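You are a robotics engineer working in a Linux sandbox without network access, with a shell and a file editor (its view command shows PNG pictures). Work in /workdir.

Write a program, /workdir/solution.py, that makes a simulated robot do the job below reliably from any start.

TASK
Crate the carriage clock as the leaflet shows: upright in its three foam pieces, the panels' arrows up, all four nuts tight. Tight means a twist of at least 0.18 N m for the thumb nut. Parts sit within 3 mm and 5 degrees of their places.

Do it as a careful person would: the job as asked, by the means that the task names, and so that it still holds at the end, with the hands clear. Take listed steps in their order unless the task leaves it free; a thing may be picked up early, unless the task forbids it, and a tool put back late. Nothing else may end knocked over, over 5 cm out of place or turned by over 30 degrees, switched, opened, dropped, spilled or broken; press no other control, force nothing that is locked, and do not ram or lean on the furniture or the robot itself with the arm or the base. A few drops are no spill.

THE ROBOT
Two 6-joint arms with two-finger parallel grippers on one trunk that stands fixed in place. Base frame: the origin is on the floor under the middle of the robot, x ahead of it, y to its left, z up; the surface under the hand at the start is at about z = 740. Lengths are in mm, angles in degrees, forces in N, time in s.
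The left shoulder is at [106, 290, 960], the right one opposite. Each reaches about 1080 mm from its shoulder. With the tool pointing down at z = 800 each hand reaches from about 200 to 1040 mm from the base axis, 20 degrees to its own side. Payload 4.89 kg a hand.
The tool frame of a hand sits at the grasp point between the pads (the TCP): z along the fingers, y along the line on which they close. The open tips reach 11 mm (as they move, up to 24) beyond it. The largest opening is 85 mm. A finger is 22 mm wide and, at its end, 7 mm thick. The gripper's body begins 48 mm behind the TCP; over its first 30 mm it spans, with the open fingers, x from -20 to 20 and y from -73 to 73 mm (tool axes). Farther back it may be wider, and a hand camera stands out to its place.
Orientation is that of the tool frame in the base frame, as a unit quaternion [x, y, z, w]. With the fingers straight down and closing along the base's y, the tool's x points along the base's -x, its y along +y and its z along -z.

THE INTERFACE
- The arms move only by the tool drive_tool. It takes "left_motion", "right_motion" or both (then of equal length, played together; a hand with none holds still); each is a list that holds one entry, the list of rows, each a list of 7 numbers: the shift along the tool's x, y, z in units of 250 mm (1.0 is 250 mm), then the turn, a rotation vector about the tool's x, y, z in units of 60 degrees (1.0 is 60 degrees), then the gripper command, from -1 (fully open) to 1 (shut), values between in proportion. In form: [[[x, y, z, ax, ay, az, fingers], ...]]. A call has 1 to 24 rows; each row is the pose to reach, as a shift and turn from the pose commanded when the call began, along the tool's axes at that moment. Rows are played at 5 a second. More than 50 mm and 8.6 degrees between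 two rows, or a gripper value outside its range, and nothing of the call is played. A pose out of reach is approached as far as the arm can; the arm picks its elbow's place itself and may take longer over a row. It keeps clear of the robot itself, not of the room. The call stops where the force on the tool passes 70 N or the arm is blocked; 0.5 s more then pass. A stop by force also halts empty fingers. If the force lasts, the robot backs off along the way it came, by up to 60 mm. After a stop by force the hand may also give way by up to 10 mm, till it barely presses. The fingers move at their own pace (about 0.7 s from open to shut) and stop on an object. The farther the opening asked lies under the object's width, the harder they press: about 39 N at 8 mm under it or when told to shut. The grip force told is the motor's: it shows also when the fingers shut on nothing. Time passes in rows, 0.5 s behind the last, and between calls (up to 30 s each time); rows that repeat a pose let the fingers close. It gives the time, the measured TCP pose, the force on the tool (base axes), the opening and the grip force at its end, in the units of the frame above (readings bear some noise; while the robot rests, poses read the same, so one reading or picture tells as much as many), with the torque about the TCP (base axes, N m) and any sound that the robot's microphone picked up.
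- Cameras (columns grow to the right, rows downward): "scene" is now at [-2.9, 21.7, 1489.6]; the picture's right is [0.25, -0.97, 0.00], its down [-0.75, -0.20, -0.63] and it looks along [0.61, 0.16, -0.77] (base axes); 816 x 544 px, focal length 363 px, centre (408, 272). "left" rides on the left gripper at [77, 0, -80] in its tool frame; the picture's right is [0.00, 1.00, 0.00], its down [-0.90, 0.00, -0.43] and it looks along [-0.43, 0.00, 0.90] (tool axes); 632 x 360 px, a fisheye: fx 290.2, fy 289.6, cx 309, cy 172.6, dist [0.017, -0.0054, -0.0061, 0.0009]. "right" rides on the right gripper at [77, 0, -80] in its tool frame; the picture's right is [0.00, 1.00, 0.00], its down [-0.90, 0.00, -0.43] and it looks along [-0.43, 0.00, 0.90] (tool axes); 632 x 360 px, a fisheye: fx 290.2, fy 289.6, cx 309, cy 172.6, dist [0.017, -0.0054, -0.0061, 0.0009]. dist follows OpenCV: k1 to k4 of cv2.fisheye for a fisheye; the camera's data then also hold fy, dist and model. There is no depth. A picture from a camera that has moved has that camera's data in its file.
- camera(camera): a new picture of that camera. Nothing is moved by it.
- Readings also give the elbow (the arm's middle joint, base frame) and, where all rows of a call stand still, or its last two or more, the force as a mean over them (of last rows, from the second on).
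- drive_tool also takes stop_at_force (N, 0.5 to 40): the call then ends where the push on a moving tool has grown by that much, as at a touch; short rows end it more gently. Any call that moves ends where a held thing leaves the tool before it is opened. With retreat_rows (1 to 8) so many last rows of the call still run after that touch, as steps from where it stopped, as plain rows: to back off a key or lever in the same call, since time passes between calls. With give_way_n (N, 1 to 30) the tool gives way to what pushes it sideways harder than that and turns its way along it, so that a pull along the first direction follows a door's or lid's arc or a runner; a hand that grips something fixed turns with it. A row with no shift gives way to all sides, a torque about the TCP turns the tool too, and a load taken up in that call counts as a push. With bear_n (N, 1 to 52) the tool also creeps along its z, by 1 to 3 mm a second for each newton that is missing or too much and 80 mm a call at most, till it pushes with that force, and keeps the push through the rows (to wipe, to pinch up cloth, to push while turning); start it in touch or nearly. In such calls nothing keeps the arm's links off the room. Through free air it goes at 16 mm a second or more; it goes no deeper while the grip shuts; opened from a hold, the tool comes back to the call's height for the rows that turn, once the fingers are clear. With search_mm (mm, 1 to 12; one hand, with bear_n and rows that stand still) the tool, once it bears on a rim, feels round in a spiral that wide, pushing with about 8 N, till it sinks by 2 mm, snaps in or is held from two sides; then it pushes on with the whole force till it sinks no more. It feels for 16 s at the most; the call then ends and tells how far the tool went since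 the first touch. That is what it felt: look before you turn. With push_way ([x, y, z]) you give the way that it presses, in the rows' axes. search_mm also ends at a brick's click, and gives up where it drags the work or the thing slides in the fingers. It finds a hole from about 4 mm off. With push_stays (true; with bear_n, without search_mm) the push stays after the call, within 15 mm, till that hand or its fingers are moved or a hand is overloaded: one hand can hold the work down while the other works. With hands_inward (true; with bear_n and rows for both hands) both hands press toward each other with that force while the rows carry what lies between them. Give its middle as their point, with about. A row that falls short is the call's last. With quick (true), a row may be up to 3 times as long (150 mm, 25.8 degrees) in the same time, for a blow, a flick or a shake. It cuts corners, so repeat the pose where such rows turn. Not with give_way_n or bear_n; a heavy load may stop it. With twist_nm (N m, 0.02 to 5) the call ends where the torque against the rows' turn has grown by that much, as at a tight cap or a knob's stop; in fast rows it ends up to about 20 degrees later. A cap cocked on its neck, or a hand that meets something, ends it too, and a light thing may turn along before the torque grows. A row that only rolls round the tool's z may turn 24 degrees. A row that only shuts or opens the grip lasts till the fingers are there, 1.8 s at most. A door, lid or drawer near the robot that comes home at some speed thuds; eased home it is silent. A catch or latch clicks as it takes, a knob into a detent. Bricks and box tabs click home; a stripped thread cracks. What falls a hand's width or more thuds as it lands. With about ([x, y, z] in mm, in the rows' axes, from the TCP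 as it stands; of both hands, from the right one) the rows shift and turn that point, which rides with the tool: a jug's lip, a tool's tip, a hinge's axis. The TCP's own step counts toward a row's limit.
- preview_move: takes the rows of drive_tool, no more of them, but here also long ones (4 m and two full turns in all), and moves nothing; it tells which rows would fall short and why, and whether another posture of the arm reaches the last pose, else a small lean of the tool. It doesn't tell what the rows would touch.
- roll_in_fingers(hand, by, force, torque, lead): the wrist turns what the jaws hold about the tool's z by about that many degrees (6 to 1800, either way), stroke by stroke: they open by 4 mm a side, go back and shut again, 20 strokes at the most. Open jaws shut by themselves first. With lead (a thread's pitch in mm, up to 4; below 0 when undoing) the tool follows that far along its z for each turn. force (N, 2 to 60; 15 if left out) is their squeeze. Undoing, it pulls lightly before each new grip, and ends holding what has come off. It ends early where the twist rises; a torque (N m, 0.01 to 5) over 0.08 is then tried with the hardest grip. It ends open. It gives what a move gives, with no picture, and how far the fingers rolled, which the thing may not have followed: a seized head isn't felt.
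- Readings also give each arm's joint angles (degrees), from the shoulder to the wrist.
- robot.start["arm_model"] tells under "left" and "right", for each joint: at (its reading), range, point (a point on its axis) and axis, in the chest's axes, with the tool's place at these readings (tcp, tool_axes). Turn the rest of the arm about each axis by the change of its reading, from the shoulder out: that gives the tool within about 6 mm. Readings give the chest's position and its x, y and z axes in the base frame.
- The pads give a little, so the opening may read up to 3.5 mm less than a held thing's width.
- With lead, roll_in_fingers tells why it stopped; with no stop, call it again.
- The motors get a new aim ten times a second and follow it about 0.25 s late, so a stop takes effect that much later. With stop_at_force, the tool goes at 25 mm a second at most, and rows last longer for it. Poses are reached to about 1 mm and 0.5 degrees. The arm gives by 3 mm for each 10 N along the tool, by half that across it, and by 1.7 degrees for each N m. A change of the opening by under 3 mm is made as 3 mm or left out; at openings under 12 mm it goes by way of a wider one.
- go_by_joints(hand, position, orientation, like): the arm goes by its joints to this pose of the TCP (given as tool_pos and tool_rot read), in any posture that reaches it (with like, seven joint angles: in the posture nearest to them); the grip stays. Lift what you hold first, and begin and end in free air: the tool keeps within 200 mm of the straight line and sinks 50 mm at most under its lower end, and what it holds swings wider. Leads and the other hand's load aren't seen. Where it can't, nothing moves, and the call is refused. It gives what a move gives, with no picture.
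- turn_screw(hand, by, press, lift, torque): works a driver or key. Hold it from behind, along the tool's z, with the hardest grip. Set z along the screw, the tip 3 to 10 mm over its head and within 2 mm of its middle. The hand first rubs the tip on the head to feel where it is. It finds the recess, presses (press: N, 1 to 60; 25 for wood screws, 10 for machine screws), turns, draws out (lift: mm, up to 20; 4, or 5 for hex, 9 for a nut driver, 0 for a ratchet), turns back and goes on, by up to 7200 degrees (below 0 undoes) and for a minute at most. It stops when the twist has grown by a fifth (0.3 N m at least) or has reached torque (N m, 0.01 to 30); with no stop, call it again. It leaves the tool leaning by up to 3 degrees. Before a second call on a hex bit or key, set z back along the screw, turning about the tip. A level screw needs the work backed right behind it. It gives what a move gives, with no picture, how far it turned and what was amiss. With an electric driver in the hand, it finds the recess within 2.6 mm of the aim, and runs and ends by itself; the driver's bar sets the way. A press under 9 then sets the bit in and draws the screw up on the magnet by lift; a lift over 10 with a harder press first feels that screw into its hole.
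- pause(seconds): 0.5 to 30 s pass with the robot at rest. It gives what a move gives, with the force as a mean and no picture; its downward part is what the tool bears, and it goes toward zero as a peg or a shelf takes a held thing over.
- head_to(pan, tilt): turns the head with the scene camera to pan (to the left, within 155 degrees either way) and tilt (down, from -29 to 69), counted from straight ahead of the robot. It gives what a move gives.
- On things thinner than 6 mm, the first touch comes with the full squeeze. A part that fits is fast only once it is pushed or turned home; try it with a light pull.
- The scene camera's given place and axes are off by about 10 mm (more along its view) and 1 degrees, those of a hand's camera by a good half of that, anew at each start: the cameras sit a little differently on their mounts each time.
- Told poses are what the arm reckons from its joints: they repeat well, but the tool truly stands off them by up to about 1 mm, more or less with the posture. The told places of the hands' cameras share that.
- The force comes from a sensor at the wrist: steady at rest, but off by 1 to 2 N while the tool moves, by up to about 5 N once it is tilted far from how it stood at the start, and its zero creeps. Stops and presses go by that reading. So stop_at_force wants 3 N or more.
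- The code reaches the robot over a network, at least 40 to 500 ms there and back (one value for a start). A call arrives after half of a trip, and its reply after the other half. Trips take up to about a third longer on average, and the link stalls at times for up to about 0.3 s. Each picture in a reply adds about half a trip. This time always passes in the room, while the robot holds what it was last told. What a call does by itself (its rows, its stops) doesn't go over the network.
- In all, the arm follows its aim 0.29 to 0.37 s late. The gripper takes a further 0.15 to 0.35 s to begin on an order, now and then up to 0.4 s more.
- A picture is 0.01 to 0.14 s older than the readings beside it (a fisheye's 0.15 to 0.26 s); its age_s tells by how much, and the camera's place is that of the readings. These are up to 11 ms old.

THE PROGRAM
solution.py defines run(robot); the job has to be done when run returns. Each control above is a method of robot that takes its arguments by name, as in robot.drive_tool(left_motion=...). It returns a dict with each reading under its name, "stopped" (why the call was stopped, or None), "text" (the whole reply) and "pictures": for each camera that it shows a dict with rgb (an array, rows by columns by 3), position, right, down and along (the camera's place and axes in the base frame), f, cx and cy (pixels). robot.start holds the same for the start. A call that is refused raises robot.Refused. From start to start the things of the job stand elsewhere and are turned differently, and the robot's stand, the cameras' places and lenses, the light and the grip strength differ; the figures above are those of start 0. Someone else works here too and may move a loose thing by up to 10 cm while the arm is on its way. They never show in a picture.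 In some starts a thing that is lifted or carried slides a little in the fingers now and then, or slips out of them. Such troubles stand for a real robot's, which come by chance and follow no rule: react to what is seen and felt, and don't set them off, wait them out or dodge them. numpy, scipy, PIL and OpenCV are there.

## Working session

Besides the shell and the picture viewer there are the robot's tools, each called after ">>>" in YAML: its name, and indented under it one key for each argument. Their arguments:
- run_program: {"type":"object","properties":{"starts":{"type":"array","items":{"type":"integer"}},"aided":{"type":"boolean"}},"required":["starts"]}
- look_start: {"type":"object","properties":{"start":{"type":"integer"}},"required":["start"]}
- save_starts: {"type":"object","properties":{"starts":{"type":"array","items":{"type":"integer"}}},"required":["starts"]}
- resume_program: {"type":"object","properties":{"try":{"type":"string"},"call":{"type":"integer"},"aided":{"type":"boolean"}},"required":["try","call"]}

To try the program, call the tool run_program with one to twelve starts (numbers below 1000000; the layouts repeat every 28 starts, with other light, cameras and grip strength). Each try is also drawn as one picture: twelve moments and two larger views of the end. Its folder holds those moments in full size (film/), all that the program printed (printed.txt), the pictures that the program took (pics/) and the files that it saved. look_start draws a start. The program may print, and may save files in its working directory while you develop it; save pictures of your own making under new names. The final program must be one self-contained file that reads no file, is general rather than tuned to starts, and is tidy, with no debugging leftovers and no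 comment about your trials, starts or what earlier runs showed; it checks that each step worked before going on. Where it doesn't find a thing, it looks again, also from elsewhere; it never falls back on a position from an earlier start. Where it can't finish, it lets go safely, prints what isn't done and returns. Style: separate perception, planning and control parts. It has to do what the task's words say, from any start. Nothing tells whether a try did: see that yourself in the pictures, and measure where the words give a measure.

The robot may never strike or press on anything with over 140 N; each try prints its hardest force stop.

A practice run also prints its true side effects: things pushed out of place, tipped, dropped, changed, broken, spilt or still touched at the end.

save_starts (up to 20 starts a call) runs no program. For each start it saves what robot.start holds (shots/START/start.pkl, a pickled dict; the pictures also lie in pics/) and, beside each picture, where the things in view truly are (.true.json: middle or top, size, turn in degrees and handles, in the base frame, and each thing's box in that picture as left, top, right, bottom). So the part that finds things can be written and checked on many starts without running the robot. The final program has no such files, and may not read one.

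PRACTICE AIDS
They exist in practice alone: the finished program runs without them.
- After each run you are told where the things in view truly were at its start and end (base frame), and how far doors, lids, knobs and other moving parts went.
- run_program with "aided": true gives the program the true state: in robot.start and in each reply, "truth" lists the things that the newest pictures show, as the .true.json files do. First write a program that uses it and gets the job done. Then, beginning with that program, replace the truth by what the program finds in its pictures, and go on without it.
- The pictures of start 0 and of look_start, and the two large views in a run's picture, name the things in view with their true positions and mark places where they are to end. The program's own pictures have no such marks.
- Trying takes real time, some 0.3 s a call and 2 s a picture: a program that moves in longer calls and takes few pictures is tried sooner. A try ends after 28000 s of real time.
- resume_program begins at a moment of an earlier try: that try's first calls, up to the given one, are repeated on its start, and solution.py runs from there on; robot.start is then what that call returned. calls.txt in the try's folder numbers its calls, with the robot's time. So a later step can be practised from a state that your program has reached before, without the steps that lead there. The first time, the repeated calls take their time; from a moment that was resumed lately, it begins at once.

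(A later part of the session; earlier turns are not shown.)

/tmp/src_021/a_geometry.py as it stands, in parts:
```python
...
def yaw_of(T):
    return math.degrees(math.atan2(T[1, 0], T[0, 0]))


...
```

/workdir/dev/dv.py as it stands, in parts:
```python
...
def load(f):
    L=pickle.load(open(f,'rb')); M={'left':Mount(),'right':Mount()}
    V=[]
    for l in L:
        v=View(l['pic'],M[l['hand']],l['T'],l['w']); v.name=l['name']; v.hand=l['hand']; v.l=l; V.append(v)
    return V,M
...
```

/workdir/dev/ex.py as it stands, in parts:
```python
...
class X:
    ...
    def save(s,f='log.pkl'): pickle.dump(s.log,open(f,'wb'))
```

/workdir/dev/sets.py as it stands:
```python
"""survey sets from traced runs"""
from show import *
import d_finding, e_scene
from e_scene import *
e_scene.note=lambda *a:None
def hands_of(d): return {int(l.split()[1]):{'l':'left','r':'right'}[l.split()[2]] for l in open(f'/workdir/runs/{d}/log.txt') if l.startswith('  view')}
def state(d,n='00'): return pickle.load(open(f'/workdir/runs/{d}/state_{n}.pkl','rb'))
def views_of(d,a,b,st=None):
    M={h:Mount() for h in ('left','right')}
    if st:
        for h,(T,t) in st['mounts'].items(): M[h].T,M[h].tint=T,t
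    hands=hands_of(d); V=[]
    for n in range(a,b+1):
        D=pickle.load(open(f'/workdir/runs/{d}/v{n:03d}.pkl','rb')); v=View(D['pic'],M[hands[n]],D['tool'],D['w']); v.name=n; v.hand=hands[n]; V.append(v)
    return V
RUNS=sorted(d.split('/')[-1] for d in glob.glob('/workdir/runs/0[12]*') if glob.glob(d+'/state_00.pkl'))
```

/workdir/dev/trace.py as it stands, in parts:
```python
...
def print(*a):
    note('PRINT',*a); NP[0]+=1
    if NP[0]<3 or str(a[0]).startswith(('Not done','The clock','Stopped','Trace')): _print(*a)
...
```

```bash
cd /workdir; cat > /tmp/foam.py <<'E'
from sets import *
np.set_printoptions(suppress=True,precision=1,linewidth=200)
for d in RUNS:
    out=[]
    for n in (1,2,3,5,7):
        try: st=state(d,'%02d'%n)
        except Exception: continue
        o=[]
        for k,T,on in st['bodies']:
            if on and k in('cradle','clock','collar'): o.append('%s(%4.1f %4.1f %4.1f)'%(k[:2],T[0,3],T[1,3],yaw_of(T)))
        out.append(' '.join(o) if n<4 else o[0]+o[2])
    print(d[-2:],' | '.join(out[:4]))
E
dev/py /tmp/foam.py
```

```text
56 cr(-0.2 -0.0 -0.0) | cr(-0.6  0.3 -0.0) cl( 0.7 -0.4 -0.0) | cr( 0.7 -0.2  0.3) cl( 1.6 -0.6 -0.0) co( 0.4 -0.1  0.3) | cr( 0.0 -0.0  0.0)co(-0.5  0.0 -0.2)
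57 cr( 0.3  0.4  0.1) | cr(-0.4  0.4  0.0) cl(-0.2  0.0  0.1) | cr( 0.8  0.0  0.2) cl( 1.2  0.2  0.5) co( 0.3  0.5 -0.1) | cr( 0.0  0.1  0.0)co(-0.7  0.5 -0.6)
58 cr(-0.2  0.1  0.4) | cr( 0.2 -0.1  0.4) cl( 0.5 -0.1 -0.7) | cr(-0.1 -0.0  0.4) cl(-0.7 -0.5  0.1) co( 0.2  0.5  0.3) | cr(-0.5  0.1  0.3)co(-0.3  0.4  0.1)
59 cr(-0.1  0.2 -0.3) | cr(-0.6 -0.4 -0.3) cl( 0.4 -0.2 -0.1) | cr(-0.7 -0.2 -0.0) cl(-0.4  0.3 -0.0) co(-0.5 -0.5  0.1) | cr(-2.3  0.0 -0.1)co(-1.1 -0.8  0.0)
60 cr( 1.0 -0.1  0.1) | cr( 1.4  0.4 -0.1) cl( 1.5 -0.8 -1.2) | cr( 0.5 -0.3  0.1) cl(-0.6 -0.9 -0.2) co( 0.3 -0.5 -0.2) | cr( 0.0 -0.0  0.0)co(-0.6 -0.3 -0.5)
61 cr( 0.1  0.3  0.3) | cr( 0.7  0.3  0.5) cl(-0.2 -0.4 -0.4) | cr(-0.1 -0.0  0.3) cl(-0.5 -0.2 -0.1) co( 0.1 -0.7  0.2) | cr( 0.1  0.0  0.0)co(-0.8 -0.5 -0.0)
63 cr(-0.4 -0.4 -0.1) | cr(-0.3 -0.7  0.2) cl( 0.1 -0.6 -0.3) | cr( 0.6 -0.2 -0.1) cl( 1.2 -0.5  0.5) co( 0.4  0.3 -0.1) | cr( 0.1  0.0 -0.4)co( 0.0  0.5 -0.3)
64 cr( 0.3  0.4 -0.3) | cr( 0.2  0.6 -0.2) cl(-0.4  0.3  0.4) | cr(-0.2  0.1 -0.1) cl(-0.8  0.2  0.4) co( 0.0 -0.4  0.1) | cr(-0.1  0.1 -0.3)co(-0.3 -0.6  0.3)
65 cr(-0.5  0.0  0.1) | cr(-0.6 -0.7  0.1) cl(-0.5  0.1  0.4) | cr(-0.6 -0.1  0.1) cl(-0.0  0.2  0.4) co( 0.1  0.2 -0.0) | cr(-0.0 -0.0  0.0)co(-0.5  0.3 -0.4)
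66 cr(-0.1 -0.2  0.2) | cr(-0.3 -0.5  0.2) cl(-0.2 -1.2 -0.0) | cr(-0.9 -0.2  0.0) cl(-0.9 -1.2 -0.0) co(-0.2 -0.2  0.1) | cr(-0.0 -0.0  0.0)co(-1.0 -0.2 -0.0)
69 cr( 0.1  0.5  0.1) | cr( 0.1  0.9  0.2) cl(-0.5  0.3  0.4) | cr( 1.0  0.2  0.2) cl(-0.0  0.2  0.9) co( 0.7  0.7  0.1) | cr( 0.0  0.0  0.0)co( 0.0  0.5 -0.3)
70 cr( 0.1 -0.3 -0.3) | cr( 0.6 -0.6 -0.2) cl( 0.2 -0.3  0.0) | cr( 1.1 -0.2 -0.1) cl(-0.2 -0.2  0.3) co(-0.4 -0.3  0.0) | cr(-0.8 -0.8  0.0)co(-0.8 -0.1 -0.1)
74 cr(-0.2 -0.3  0.1) | cr(-0.4  0.5  0.1) cl( 0.7  0.8 -0.5) | cr( 0.0  0.2 -0.0) cl( 1.4  0.8  0.1) co(-0.4  0.5  0.3) | cr( 0.1  0.0  0.1)co(-0.7 -0.2  0.4)
79 cr( 0.6 -0.2 -0.3) | cr( 0.6 -0.6 -0.3) cl(-0.5 -0.4  0.2) | cr( 0.5 -0.2 -0.3) cl(-0.2 -0.3  0.5) co(-0.2 -0.0 -0.3) | cr(-0.0 -0.0 -0.5)co(-0.6 -0.0 -0.6)
82 cr( 0.2 -0.2 -0.1) | cr( 0.6 -0.1  0.0) cl( 0.4 -0.5  0.1) | cr( 0.5 -0.2  0.1) cl( 0.0 -0.1  0.6) co( 1.0  0.6  0.1) | cr( 0.9 -0.1 -0.4)co( 0.6  0.5 -0.4)
83 cr( 0.2 -0.2  0.1) | cr(-0.0 -0.6  0.0) cl(-0.4  0.5 -0.2) | cr(-0.4 -0.3  0.1) cl(-0.1  0.6 -0.2) co(-0.3 -0.1  0.2) | cr(-0.2 -0.0  0.9)co(-0.9 -0.0 -0.1)
86 cr( 0.1  0.5  0.2) | cr(-0.5  0.8  0.1) cl( 0.2  0.2 -1.1) | cr( 0.8  0.0  0.3) cl(-0.5  0.6 -0.5) co(-0.6  0.3  0.3) | cr(-0.9 -0.3  0.6)co(-1.0  0.5  0.2)
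```

```bash
cd /workdir; grep -n "seat\b\|\.seat" src/*.py dev/trace.py | cut -c1-170; cat src/f_reach.py | sed -n 1,92p; cat dev/tclock.py
```

```text
src/b_shapes.py:200:    seat: np.ndarray = None       # where it belongs on that body
src/e_scene.py:53:        """By how much a packed part is turned on its seat."""
src/e_scene.py:54:        return gap(part.seat, part.T)[1]
src/e_scene.py:174:    def seat(self, part, slot, views):
src/e_scene.py:176:        part.T, part.seat, part.sits_on = slot.T, slot.T, self.base
src/e_scene.py:195:        start, tried = [base.T] + [blend(part.seat, part.T, 0.5) for part in packed], []
src/g_grasps.py:13:    ledges: tuple                 # the heights over its seat at which the part may meet a rim, from the top down
src/g_grasps.py:25:        """The height over its seat at which the part is level with the rods' ends."""
src/j_job.py:275:        """Lower the held part to its seat, pecking round for the way where it sticks; tells whether it got there."""
src/j_job.py:297:        """Feel one lower corner of a panel into its groove, then the other; gives the tool's pose at the seat."""
src/j_job.py:328:        """Bring the held part to its seat, or as near to it as it goes if it can't be drawn out again."""
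src/j_job.py:354:        if self.scene.seat(part, slot, [self.arm.look()]):
src/j_job.py:357:        if not self.scene.seat(part, slot, views):
src/j_job.py:402:                note("  twists", np.array([twist_between(p.seat, p.T)[5] for p in self.scene.packed("post")]))  # dev
src/j_job.py:409:                post.T, self.arm.load = post.seat, None
dev/trace.py:75:        for b,sl in zip(s.packed(),leaflet()): b.seat=sl.T; assert b.kind==sl.kind
from e_scene import *


# ======================================================================
# Planning: what the arms can reach
# ======================================================================

WRIST_BACK, WRIST_RADIUS = 242.0, 60.0


class Chain:
    """The kinematics of one arm, in the base frame."""

    MARGINS = np.array([5.0, 5.0, 14.0, 5.0, 5.0, 6.0])

    def __init__(self, model, chest):
        self.moving = [k for k, (low, high) in enumerate(model["range"]) if low < high]
        self.zero = np.array(model["at"])[self.moving]
        self.low, self.high = np.array(model["range"])[self.moving].T
        self.points = apply(chest, model["point"])[self.moving]
        self.axes = unit(np.array(model["axis"])[self.moving] @ chest[:3, :3].T)
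        self.tool = chest @ pose(model["tcp"], np.transpose(model["tool_axes"]))
        self.yaw_signs = np.sign([self.axes[0, 2], -self.axes[5] @ self.tool[:3, 2]])
        self.shoulder = self.points[0]
        self.home = np.array([450.0, self.shoulder[1] / 2, 1000.0])

    def stretch(self, tool):
        """A rough cost of how far out and across the arm has to reach; infinite where it surely can't."""
        distance = np.linalg.norm(tool[:3, 3] - WRIST_BACK * tool[:3, 2] - self.shoulder)
        across = max(0.0, -tool[1, 3] * np.sign(self.shoulder[1]))
        return math.inf if distance > 950 else (distance / 800) ** 4 + (across / 150) ** 2

    def wrist_points(self, joints):
        """Points along the middle of the wrist's links."""
        tool, points, _ = self.forward(joints)
        points[5] = backed(tool, WRIST_BACK)[:3, 3]
        return points_along(np.stack([points[2:5], points[3:6]], 1), 6).reshape(-1, 3)[3:]

    def forward(self, joints):
        """The tool's pose, and a point and the direction of each joint's axis."""
        turns = spin(self.axes * (joints - self.zero)[:, None])
        T, points, axes = np.eye(4), [], []
        for point, axis, turn in zip(self.points, self.axes, turns):
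            points.append(apply(T, point))
            axes.append(T[:3, :3] @ axis)
            T = T @ pose(point - turn @ point, turn)
        return T @ self.tool, np.array(points), np.array(axes)

    def solve(self, target):
        """Joint angles for a tool pose, in the posture of the start; None where it is out of reach."""
        if math.isinf(self.stretch(target)):
            return None
        joints = self.zero.copy()
        joints[5] += self.yaw_signs[1] * wrap(heading_of(target) - heading_of(self.tool))
        for _ in range(25):
            T, points, axes = self.forward(joints)
            error = np.concatenate([target[:3, 3] - T[:3, 3], 4 * rotvec_of(target[:3, :3] @ T[:3, :3].T)])
            if np.abs(error).max() < 1.0:
                joints[5] = wrap(joints[5])
                inside = (joints > self.low + self.MARGINS) & (joints < self.high - self.MARGINS)
                return joints if inside.all() else None
            J = np.vstack([np.radians(np.cross(axes, T[:3, 3] - points)).T, 4 * axes.T])
            step = np.linalg.solve(J.T @ J + 0.02 * np.eye(6), J.T @ error)
            joints = joints + step * min(1.0, 25.0 / np.abs(step).max())
            joints[2] = max(joints[2], 8.0)
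        return None

    def turn_between(self, start, goal):
        """The change of heading that takes the wrist from one pose to another without unwinding."""
        turn = wrap(heading_of(goal) - heading_of(start))
        a, b = self.solve(start), self.solve(goal)
        if a is None or b is None:
            return turn
        by_joints = self.yaw_signs @ (b - a)[[0, 5]]
        return by_joints + wrap(turn - by_joints)

    def misses(self, waypoints):
        """How many poses on the way along some waypoints are out of reach."""
        legs = [leg(a, b, self.turn_between(a, b), 44.0) for a, b in zip(waypoints, waypoints[1:])]
        return sum(self.solve(tool) is None for tools in legs for tool in tools[::-2])


def leg(start, goal, turn, step):
    """Tool poses along a straight line, eased at both ends, with the heading changing by the given turn."""
    heading, lean, swing = heading_of(start), lean_of(start), lean_of(goal) - lean_of(start)
    way = goal[:3, 3] - start[:3, 3]
    rows = max(np.linalg.norm(way) / step, (abs(turn) + np.linalg.norm(swing)) / 7.5)
    speeds = np.ones(max(1, math.ceil(rows)))
    if rows > 0.3:
        speeds = np.concatenate([[0.4], speeds, [0.4, 0.1]])
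    return [tool_pose(start[:3, 3] + share * way, heading + share * turn, lean + share * swing)
            for share in np.cumsum(speeds) / speeds.sum()]
from sets import *
import re
for d in RUNS:
    t=open(f'/workdir/runs/{d}/log.txt').read(); t=t[t.index('===== 1 clock'):t.index('===== 2 collar')]
    vs=list(map(int,re.findall(r'view (\d+)',t))); w=re.findall(r' w (4\d\.\d)',t)
    held=[]
    for n in vs:
        v,B=get(d,n); l=[b for b in B if b.on_hand]
        if l: held.append((n,l[0].T,v))
    T=held[-1][1]; n=held[-1][0]+1; v,B=get(d,n); c=[b for b in B if b.kind=='clock'][0]; o=[b for b in B if b is not c]; r=[]
    for k in range(4):
        tb=Body('clock',c.T@pose(rot=rot_z(90*k))); spots=apply(tb.T,grid_points(*[np.linspace(*e,4) for e in np.reshape(LOOKS['clock'].mark,(3,2))]))
        r.append('%.2f/%.2f'%(seen_share(spots,'paper',[v],o+[tb]),seen_share(spots,'brass',[v],o+[tb])))
    print(d[-2:],'dial in tool',np.int_(np.rint(-T[:3,1])),'w',w[:1],'heading %.0f'%heading_of(v.tool),'view',n,r,re.findall(r'height (\S+)',t),len(re.findall('peck',t)),[np.round(h[1][:3,3],1).tolist() for h in held[-3:]])
```

```bash
cd /workdir; grep -h "rolled" runs/019_*/log.txt runs/022_*/log.txt | sed 's/[0-9.-]\+/N/g' | cut -c1-330 | sort | uniq -c | sort -rn | head; grep -h "roll_" runs/022_start82/log.txt | cut -c1-330 | head -8; python3 - <<'E'
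import json,glob
f=sorted(glob.glob('/workdir/shots/3/pics/*.true.json'))
print(f)
d=json.load(open(f[0]))
for t in (d if isinstance(d,list) else d.get('things',d)):
    if 'panel' in str(t)[:80]: print(t)
E
```

```text
     88    #N roll_ l by=N lead=N torque=N N t N [N N N] F[N N N] w N N  {'fingers rolled': N, 'strokes': N}  M [N, N, N]
     53   rolled t: N left_tool_pos: [N, N, N] left_tool_rot: [N, N, N, N] left_force: [N, N, N] left_mean force: [N, N, N] left_ft_torque: [N, N, N] left_grip_width: N left_finger_force: N left_joint angles: [N, N, N, N, N, N, N] left_elbow: [N, N, N] right_tool_pos: [N, N, N] right_tool_rot: [N
     44    #N roll_ l by=N lead=N torque=N N t N [N N N] F[N N N] w N N the twist at the wrist rose to the torque asked for {'fingers rolled': N, 'strokes': N}  M [N, N, N]
     38   rolled t: N left_tool_pos: [N, N, N] left_tool_rot: [N, N, N, N] left_force: [N, N, N] left_mean force: [N, N, N] left_ft_torque: [N, N, N] left_grip_width: N left_finger_force: N left_joint angles: [N, N, N, N, N, N, N] left_elbow: [N, N, N] right_tool_pos: [N, N, N] right_tool_rot: [N, N
     17   rolled t: N left_tool_pos: [N, N, N] left_tool_rot: [N, N, N, N] left_force: [N, N, N] left_mean force: [N, N, N] left_ft_torque: [N, N, N] left_grip_width: N left_finger_force: N left_joint angles: [N, N, N, N, N, N, N] left_elbow: [N, N, N] right_tool_pos: [N, N, N] right_tool_rot: [N, 
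      8   rolled t: N left_tool_pos: [N, N, N] left_tool_rot: [N, N, N, N] left_force: [N, N, N] left_mean force: [N, N, N] left_ft_torque: [N, N, N] left_grip_width: N left_finger_force: N left_joint angles: [N, N, N, N, N, N, N] left_elbow: [N, N, N] right_tool_pos: [N, N, N] right_tool_rot: [N,
      6   rolled t: N left_tool_pos: [N, N, N] left_tool_rot: [N, N, N, N] left_force: [N, N, N] left_mean force: [N, N, N] left_ft_torque: [N, N, N] left_grip_width: N left_finger_force: N left_joint angles: [N, N, N, N, N, N, N] left_elbow: [N, N, N] right_tool_pos: [N, N, N] right_tool_rot: [N, N,
      4   rolled t: N left_tool_pos: [N, N, N] left_tool_rot: [N, N, N, N] left_force: [N, N, N] left_mean force: [N, N, N] left_ft_torque: [N, N, N] left_grip_width: N left_finger_force: N left_joint angles: [N, N, N, N, N, N, N] left_elbow: [N, N, N] right_tool_pos: [N, N, N] right_tool_rot: [N, N, N
      3   rolled t: N left_tool_pos: [N, N, N] left_tool_rot: [N, N, N, N] left_force: [N, N, N] left_mean force: [N, N, N] left_ft_torque: [N, N, N] left_grip_width: N left_finger_force: N left_joint angles: [N, N, N, N, N, N, N] left_elbow: [N, N, N] right_tool_pos: [N, N, N] right_tool_rot: [N, N, 
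      2   rolled t: N left_tool_pos: [N, N, N] left_tool_rot: [N, N, N, N] left_force: [N, N, N] left_mean force: [N, N, N] left_ft_torque: [N, N, N] left_grip_width: N left_finger_force: N left_joint angles: [N, N, N, N, N, N, N] left_elbow: [N, N, N] right_tool_pos: [N, N, N] right_tool_rot: [
   #453 roll_ l by=1080 lead=1.0 torque=0.3 0 t 1073.8 [644.2 211.0 923.6] F[-0.5 0.8 -0.8] w 40.8 0.1  {'fingers rolled': 1070.0, 'strokes': 7}  M [-0.09, -0.07, 0.02]
   #455 roll_ l by=1080 lead=1.0 torque=0.3 0 t 1139.8 [643.9 211.5 923.6] F[0.4 -0.2 -0.6] w 40.8 0.2  {'fingers rolled': 900.0, 'strokes': 6}  M [0.05, 0.05, 0.0]
   #456 roll_ l by=1080 lead=1.0 torque=0.3 0 t 1175.9 [643.5 211.7 923.1] F[0.1 0.0 -0.4] w 40.8 0.0 the twist at the wrist rose to the torque asked for {'fingers rolled': 205.0, 'strokes': 4}  M [0.03, 0.01, 0.01]
   #490 roll_ l by=1080 lead=1.0 torque=0.3 0 t 1329.2 [641.0 75.5 924.5] F[0.0 0.6 -0.8] w 40.0 0.0  {'fingers rolled': 1070.0, 'strokes': 7}  M [-0.09, 0.0, 0.01]
   #492 roll_ l by=1080 lead=1.0 torque=0.3 0 t 1394.7 [642.0 76.0 925.8] F[0.0 0.0 -1.0] w 38.8 0.0  {'fingers rolled': 900.0, 'strokes': 6}  M [-0.01, 0.02, 0.02]
   #493 roll_ l by=1080 lead=1.0 torque=0.3 0 t 1430.2 [641.8 75.9 925.8] F[-0.3 0.0 -0.4] w 38.8 0.1 the twist at the wrist rose to the torque asked for {'fingers rolled': 200.0, 'strokes': 4}  M [0.01, -0.04, 0.0]
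   #527 roll_ l by=1080 lead=1.0 torque=0.3 0 t 1592.6 [506.1 213.9 923.9] F[0.0 -0.2 0.0] w 40.5 0.0  {'fingers rolled': 1060.0, 'strokes': 7}  M [0.02, 0.01, 0.0]
   #529 roll_ l by=1080 lead=1.0 torque=0.3 0 t 1659.4 [505.9 213.8 925.3] F[-0.7 0.0 -0.8] w 40.0 0.0  {'fingers rolled': 900.0, 'strokes': 6}  M [0.0, -0.07, 0.0]
['/workdir/shots/3/pics/000_left.true.json', '/workdir/shots/3/pics/000_right.true.json', '/workdir/shots/3/pics/000_scene.true.json']
{'name': 'side panel', 'centre': [554.0, -246.0, 800.0], 'size': [116.0, 6.0, 109.0], 'yaw': -108.0, 'tilt': 5, 'foot_top_z': [746.0, 855.0], 'box': [-21, 100, 52, 153]}
{'name': 'side panel', 'centre': [588.0, -258.0, 800.0], 'size': [116.0, 6.0, 109.0], 'yaw': -108.0, 'tilt': 0, 'foot_top_z': [746.0, 855.0], 'box': [-21, 131, 50, 168]}
{'name': 'side panel', 'centre': [626.0, -270.0, 800.0], 'size': [116.0, 6.0, 109.0], 'yaw': -108.0, 'tilt': 0, 'foot_top_z': [746.0, 855.0], 'box': [-17, 155, 44, 190]}
{'name': 'side panel', 'centre': [664.0, -283.0, 800.0], 'size': [116.0, 6.0, 109.0], 'yaw': -108.0, 'tilt': 0, 'foot_top_z': [746.0, 855.0], 'box': [-14, 174, 55, 212]}
```

```bash
cd /workdir; cat > /tmp/arrows.py <<'E'
import json,numpy as np,cv2
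from PIL import Image
tiles=[]
for s in range(28):
    d=json.load(open(f'/workdir/shots/{s}/pics/000_scene.true.json')); d=d if isinstance(d,list) else d.get('things',d)
    b=np.array([t['box'] for t in d if t['name']=='side panel'])
    im=np.array(Image.open(f'/workdir/shots/{s}/pics/000_scene.png').convert('RGB'))
    if not len(b): tiles.append(np.zeros((200,200,3),np.uint8)); continue
    c=((b[:,:2].min(0)+b[:,2:].max(0))/2).astype(int); r=36
    t=cv2.resize(im[max(0,c[1]-r):c[1]+r,max(0,c[0]-r):c[0]+r],(200,200),interpolation=cv2.INTER_CUBIC); cv2.putText(t,str(s),(2,14),0,0.5,(255,255,0),1); tiles.append(t)
Image.fromarray(np.vstack([np.hstack(tiles[i:i+7]) for i in range(0,28,7)])).save('/tmp/a.png')
E
dev/py /tmp/arrows.py
```

```text
Traceback (most recent call last):
  File "/tmp/arrows.py", line 6, in <module>
    b=np.array([t['box'] for t in d if t['name']=='side panel'])
                ~^^^^^^^
KeyError: 'box'
```

View /tmp/a.png

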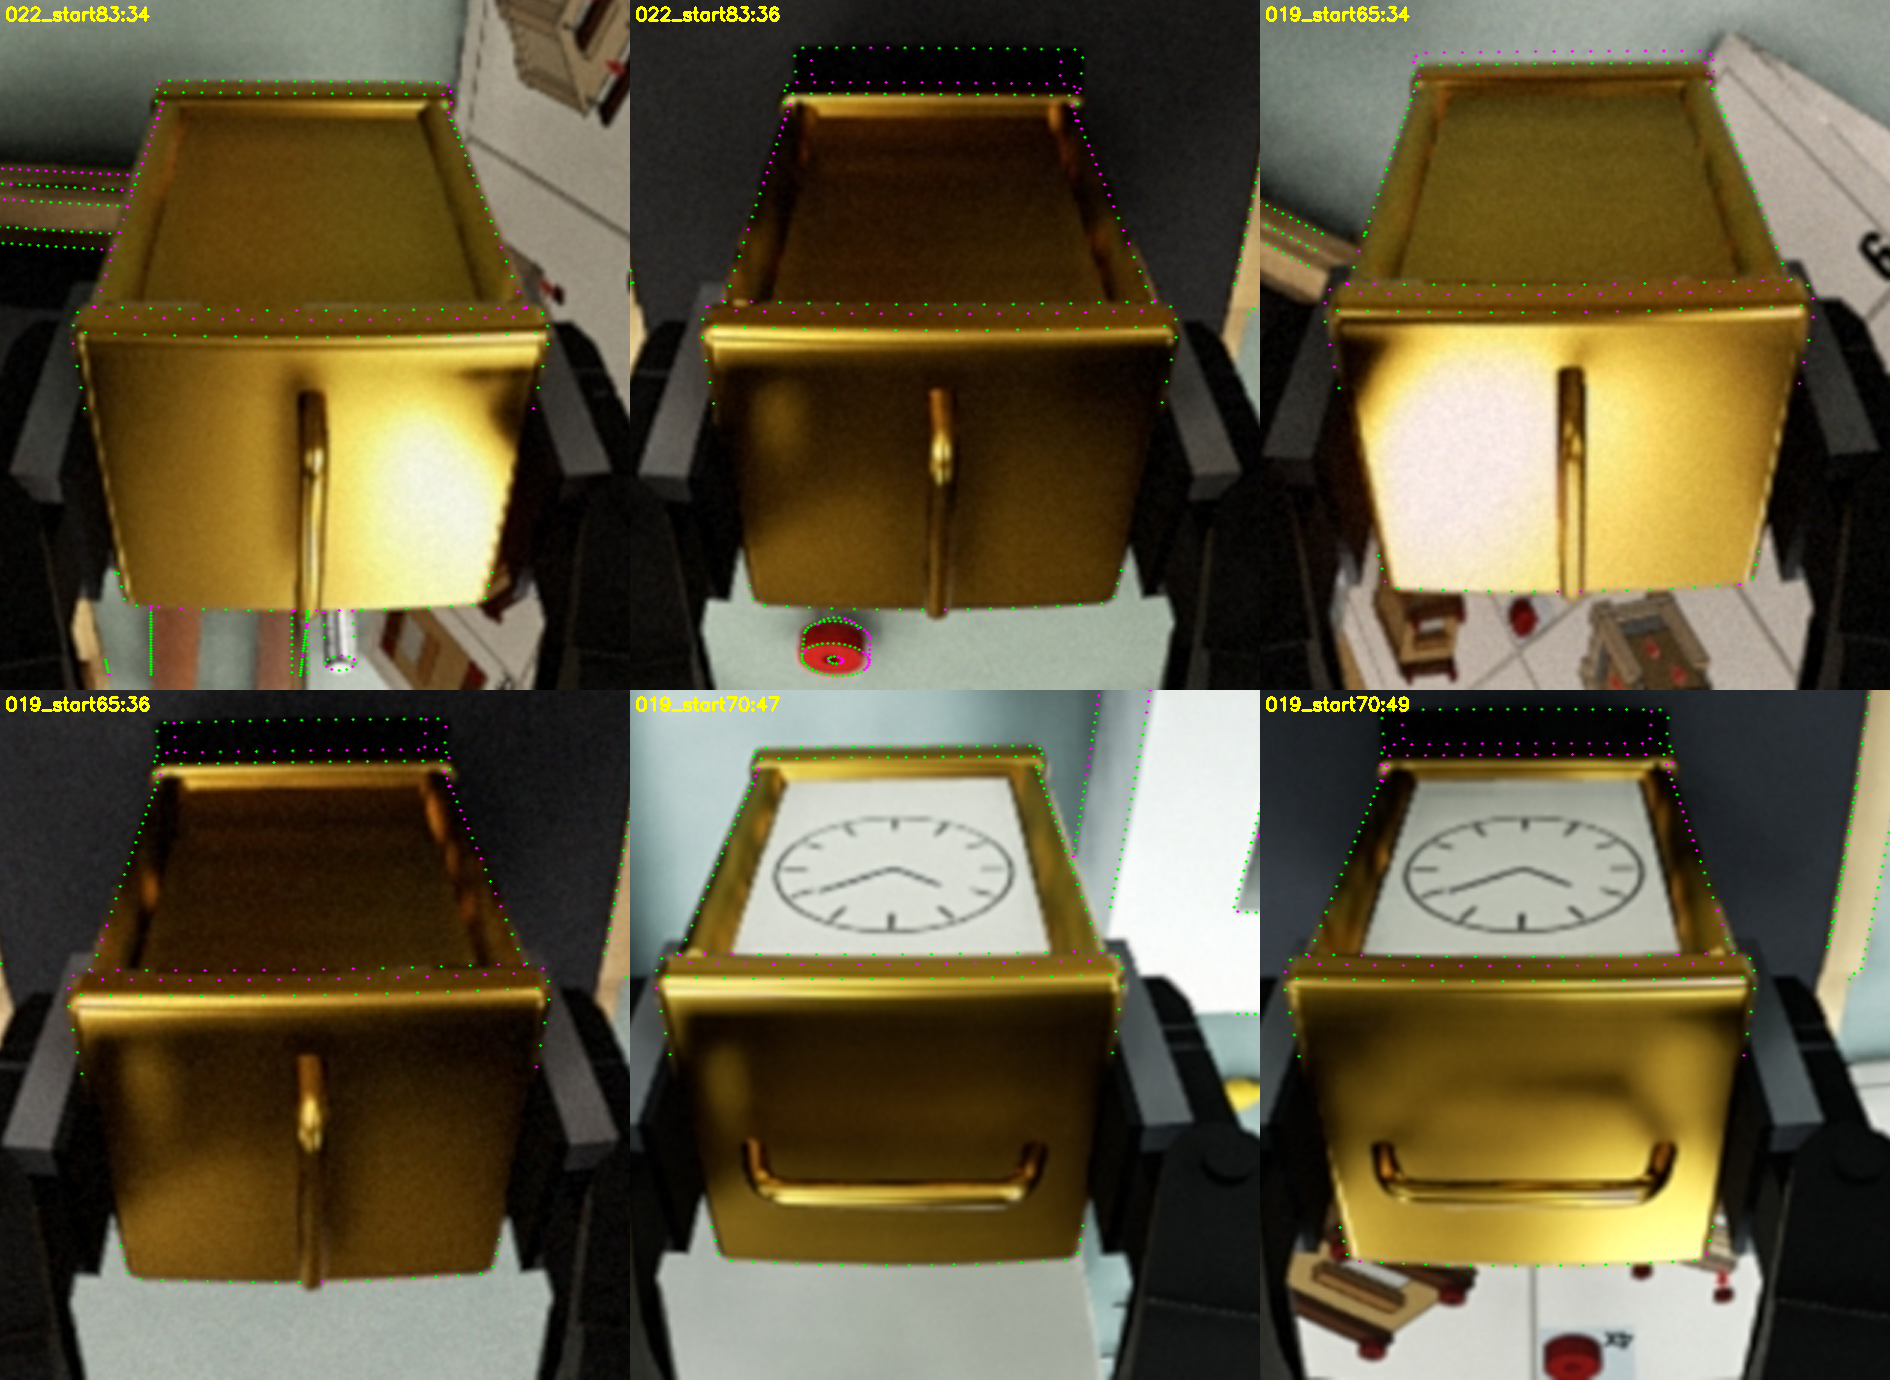

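```bash
cd /workdir; sed -i "s/if t\['name'\]=='side panel'\]/if t['name']=='side panel' and 'box' in t]/" /tmp/arrows.py; dev/py /tmp/arrows.py
```

```text
(no output)
```

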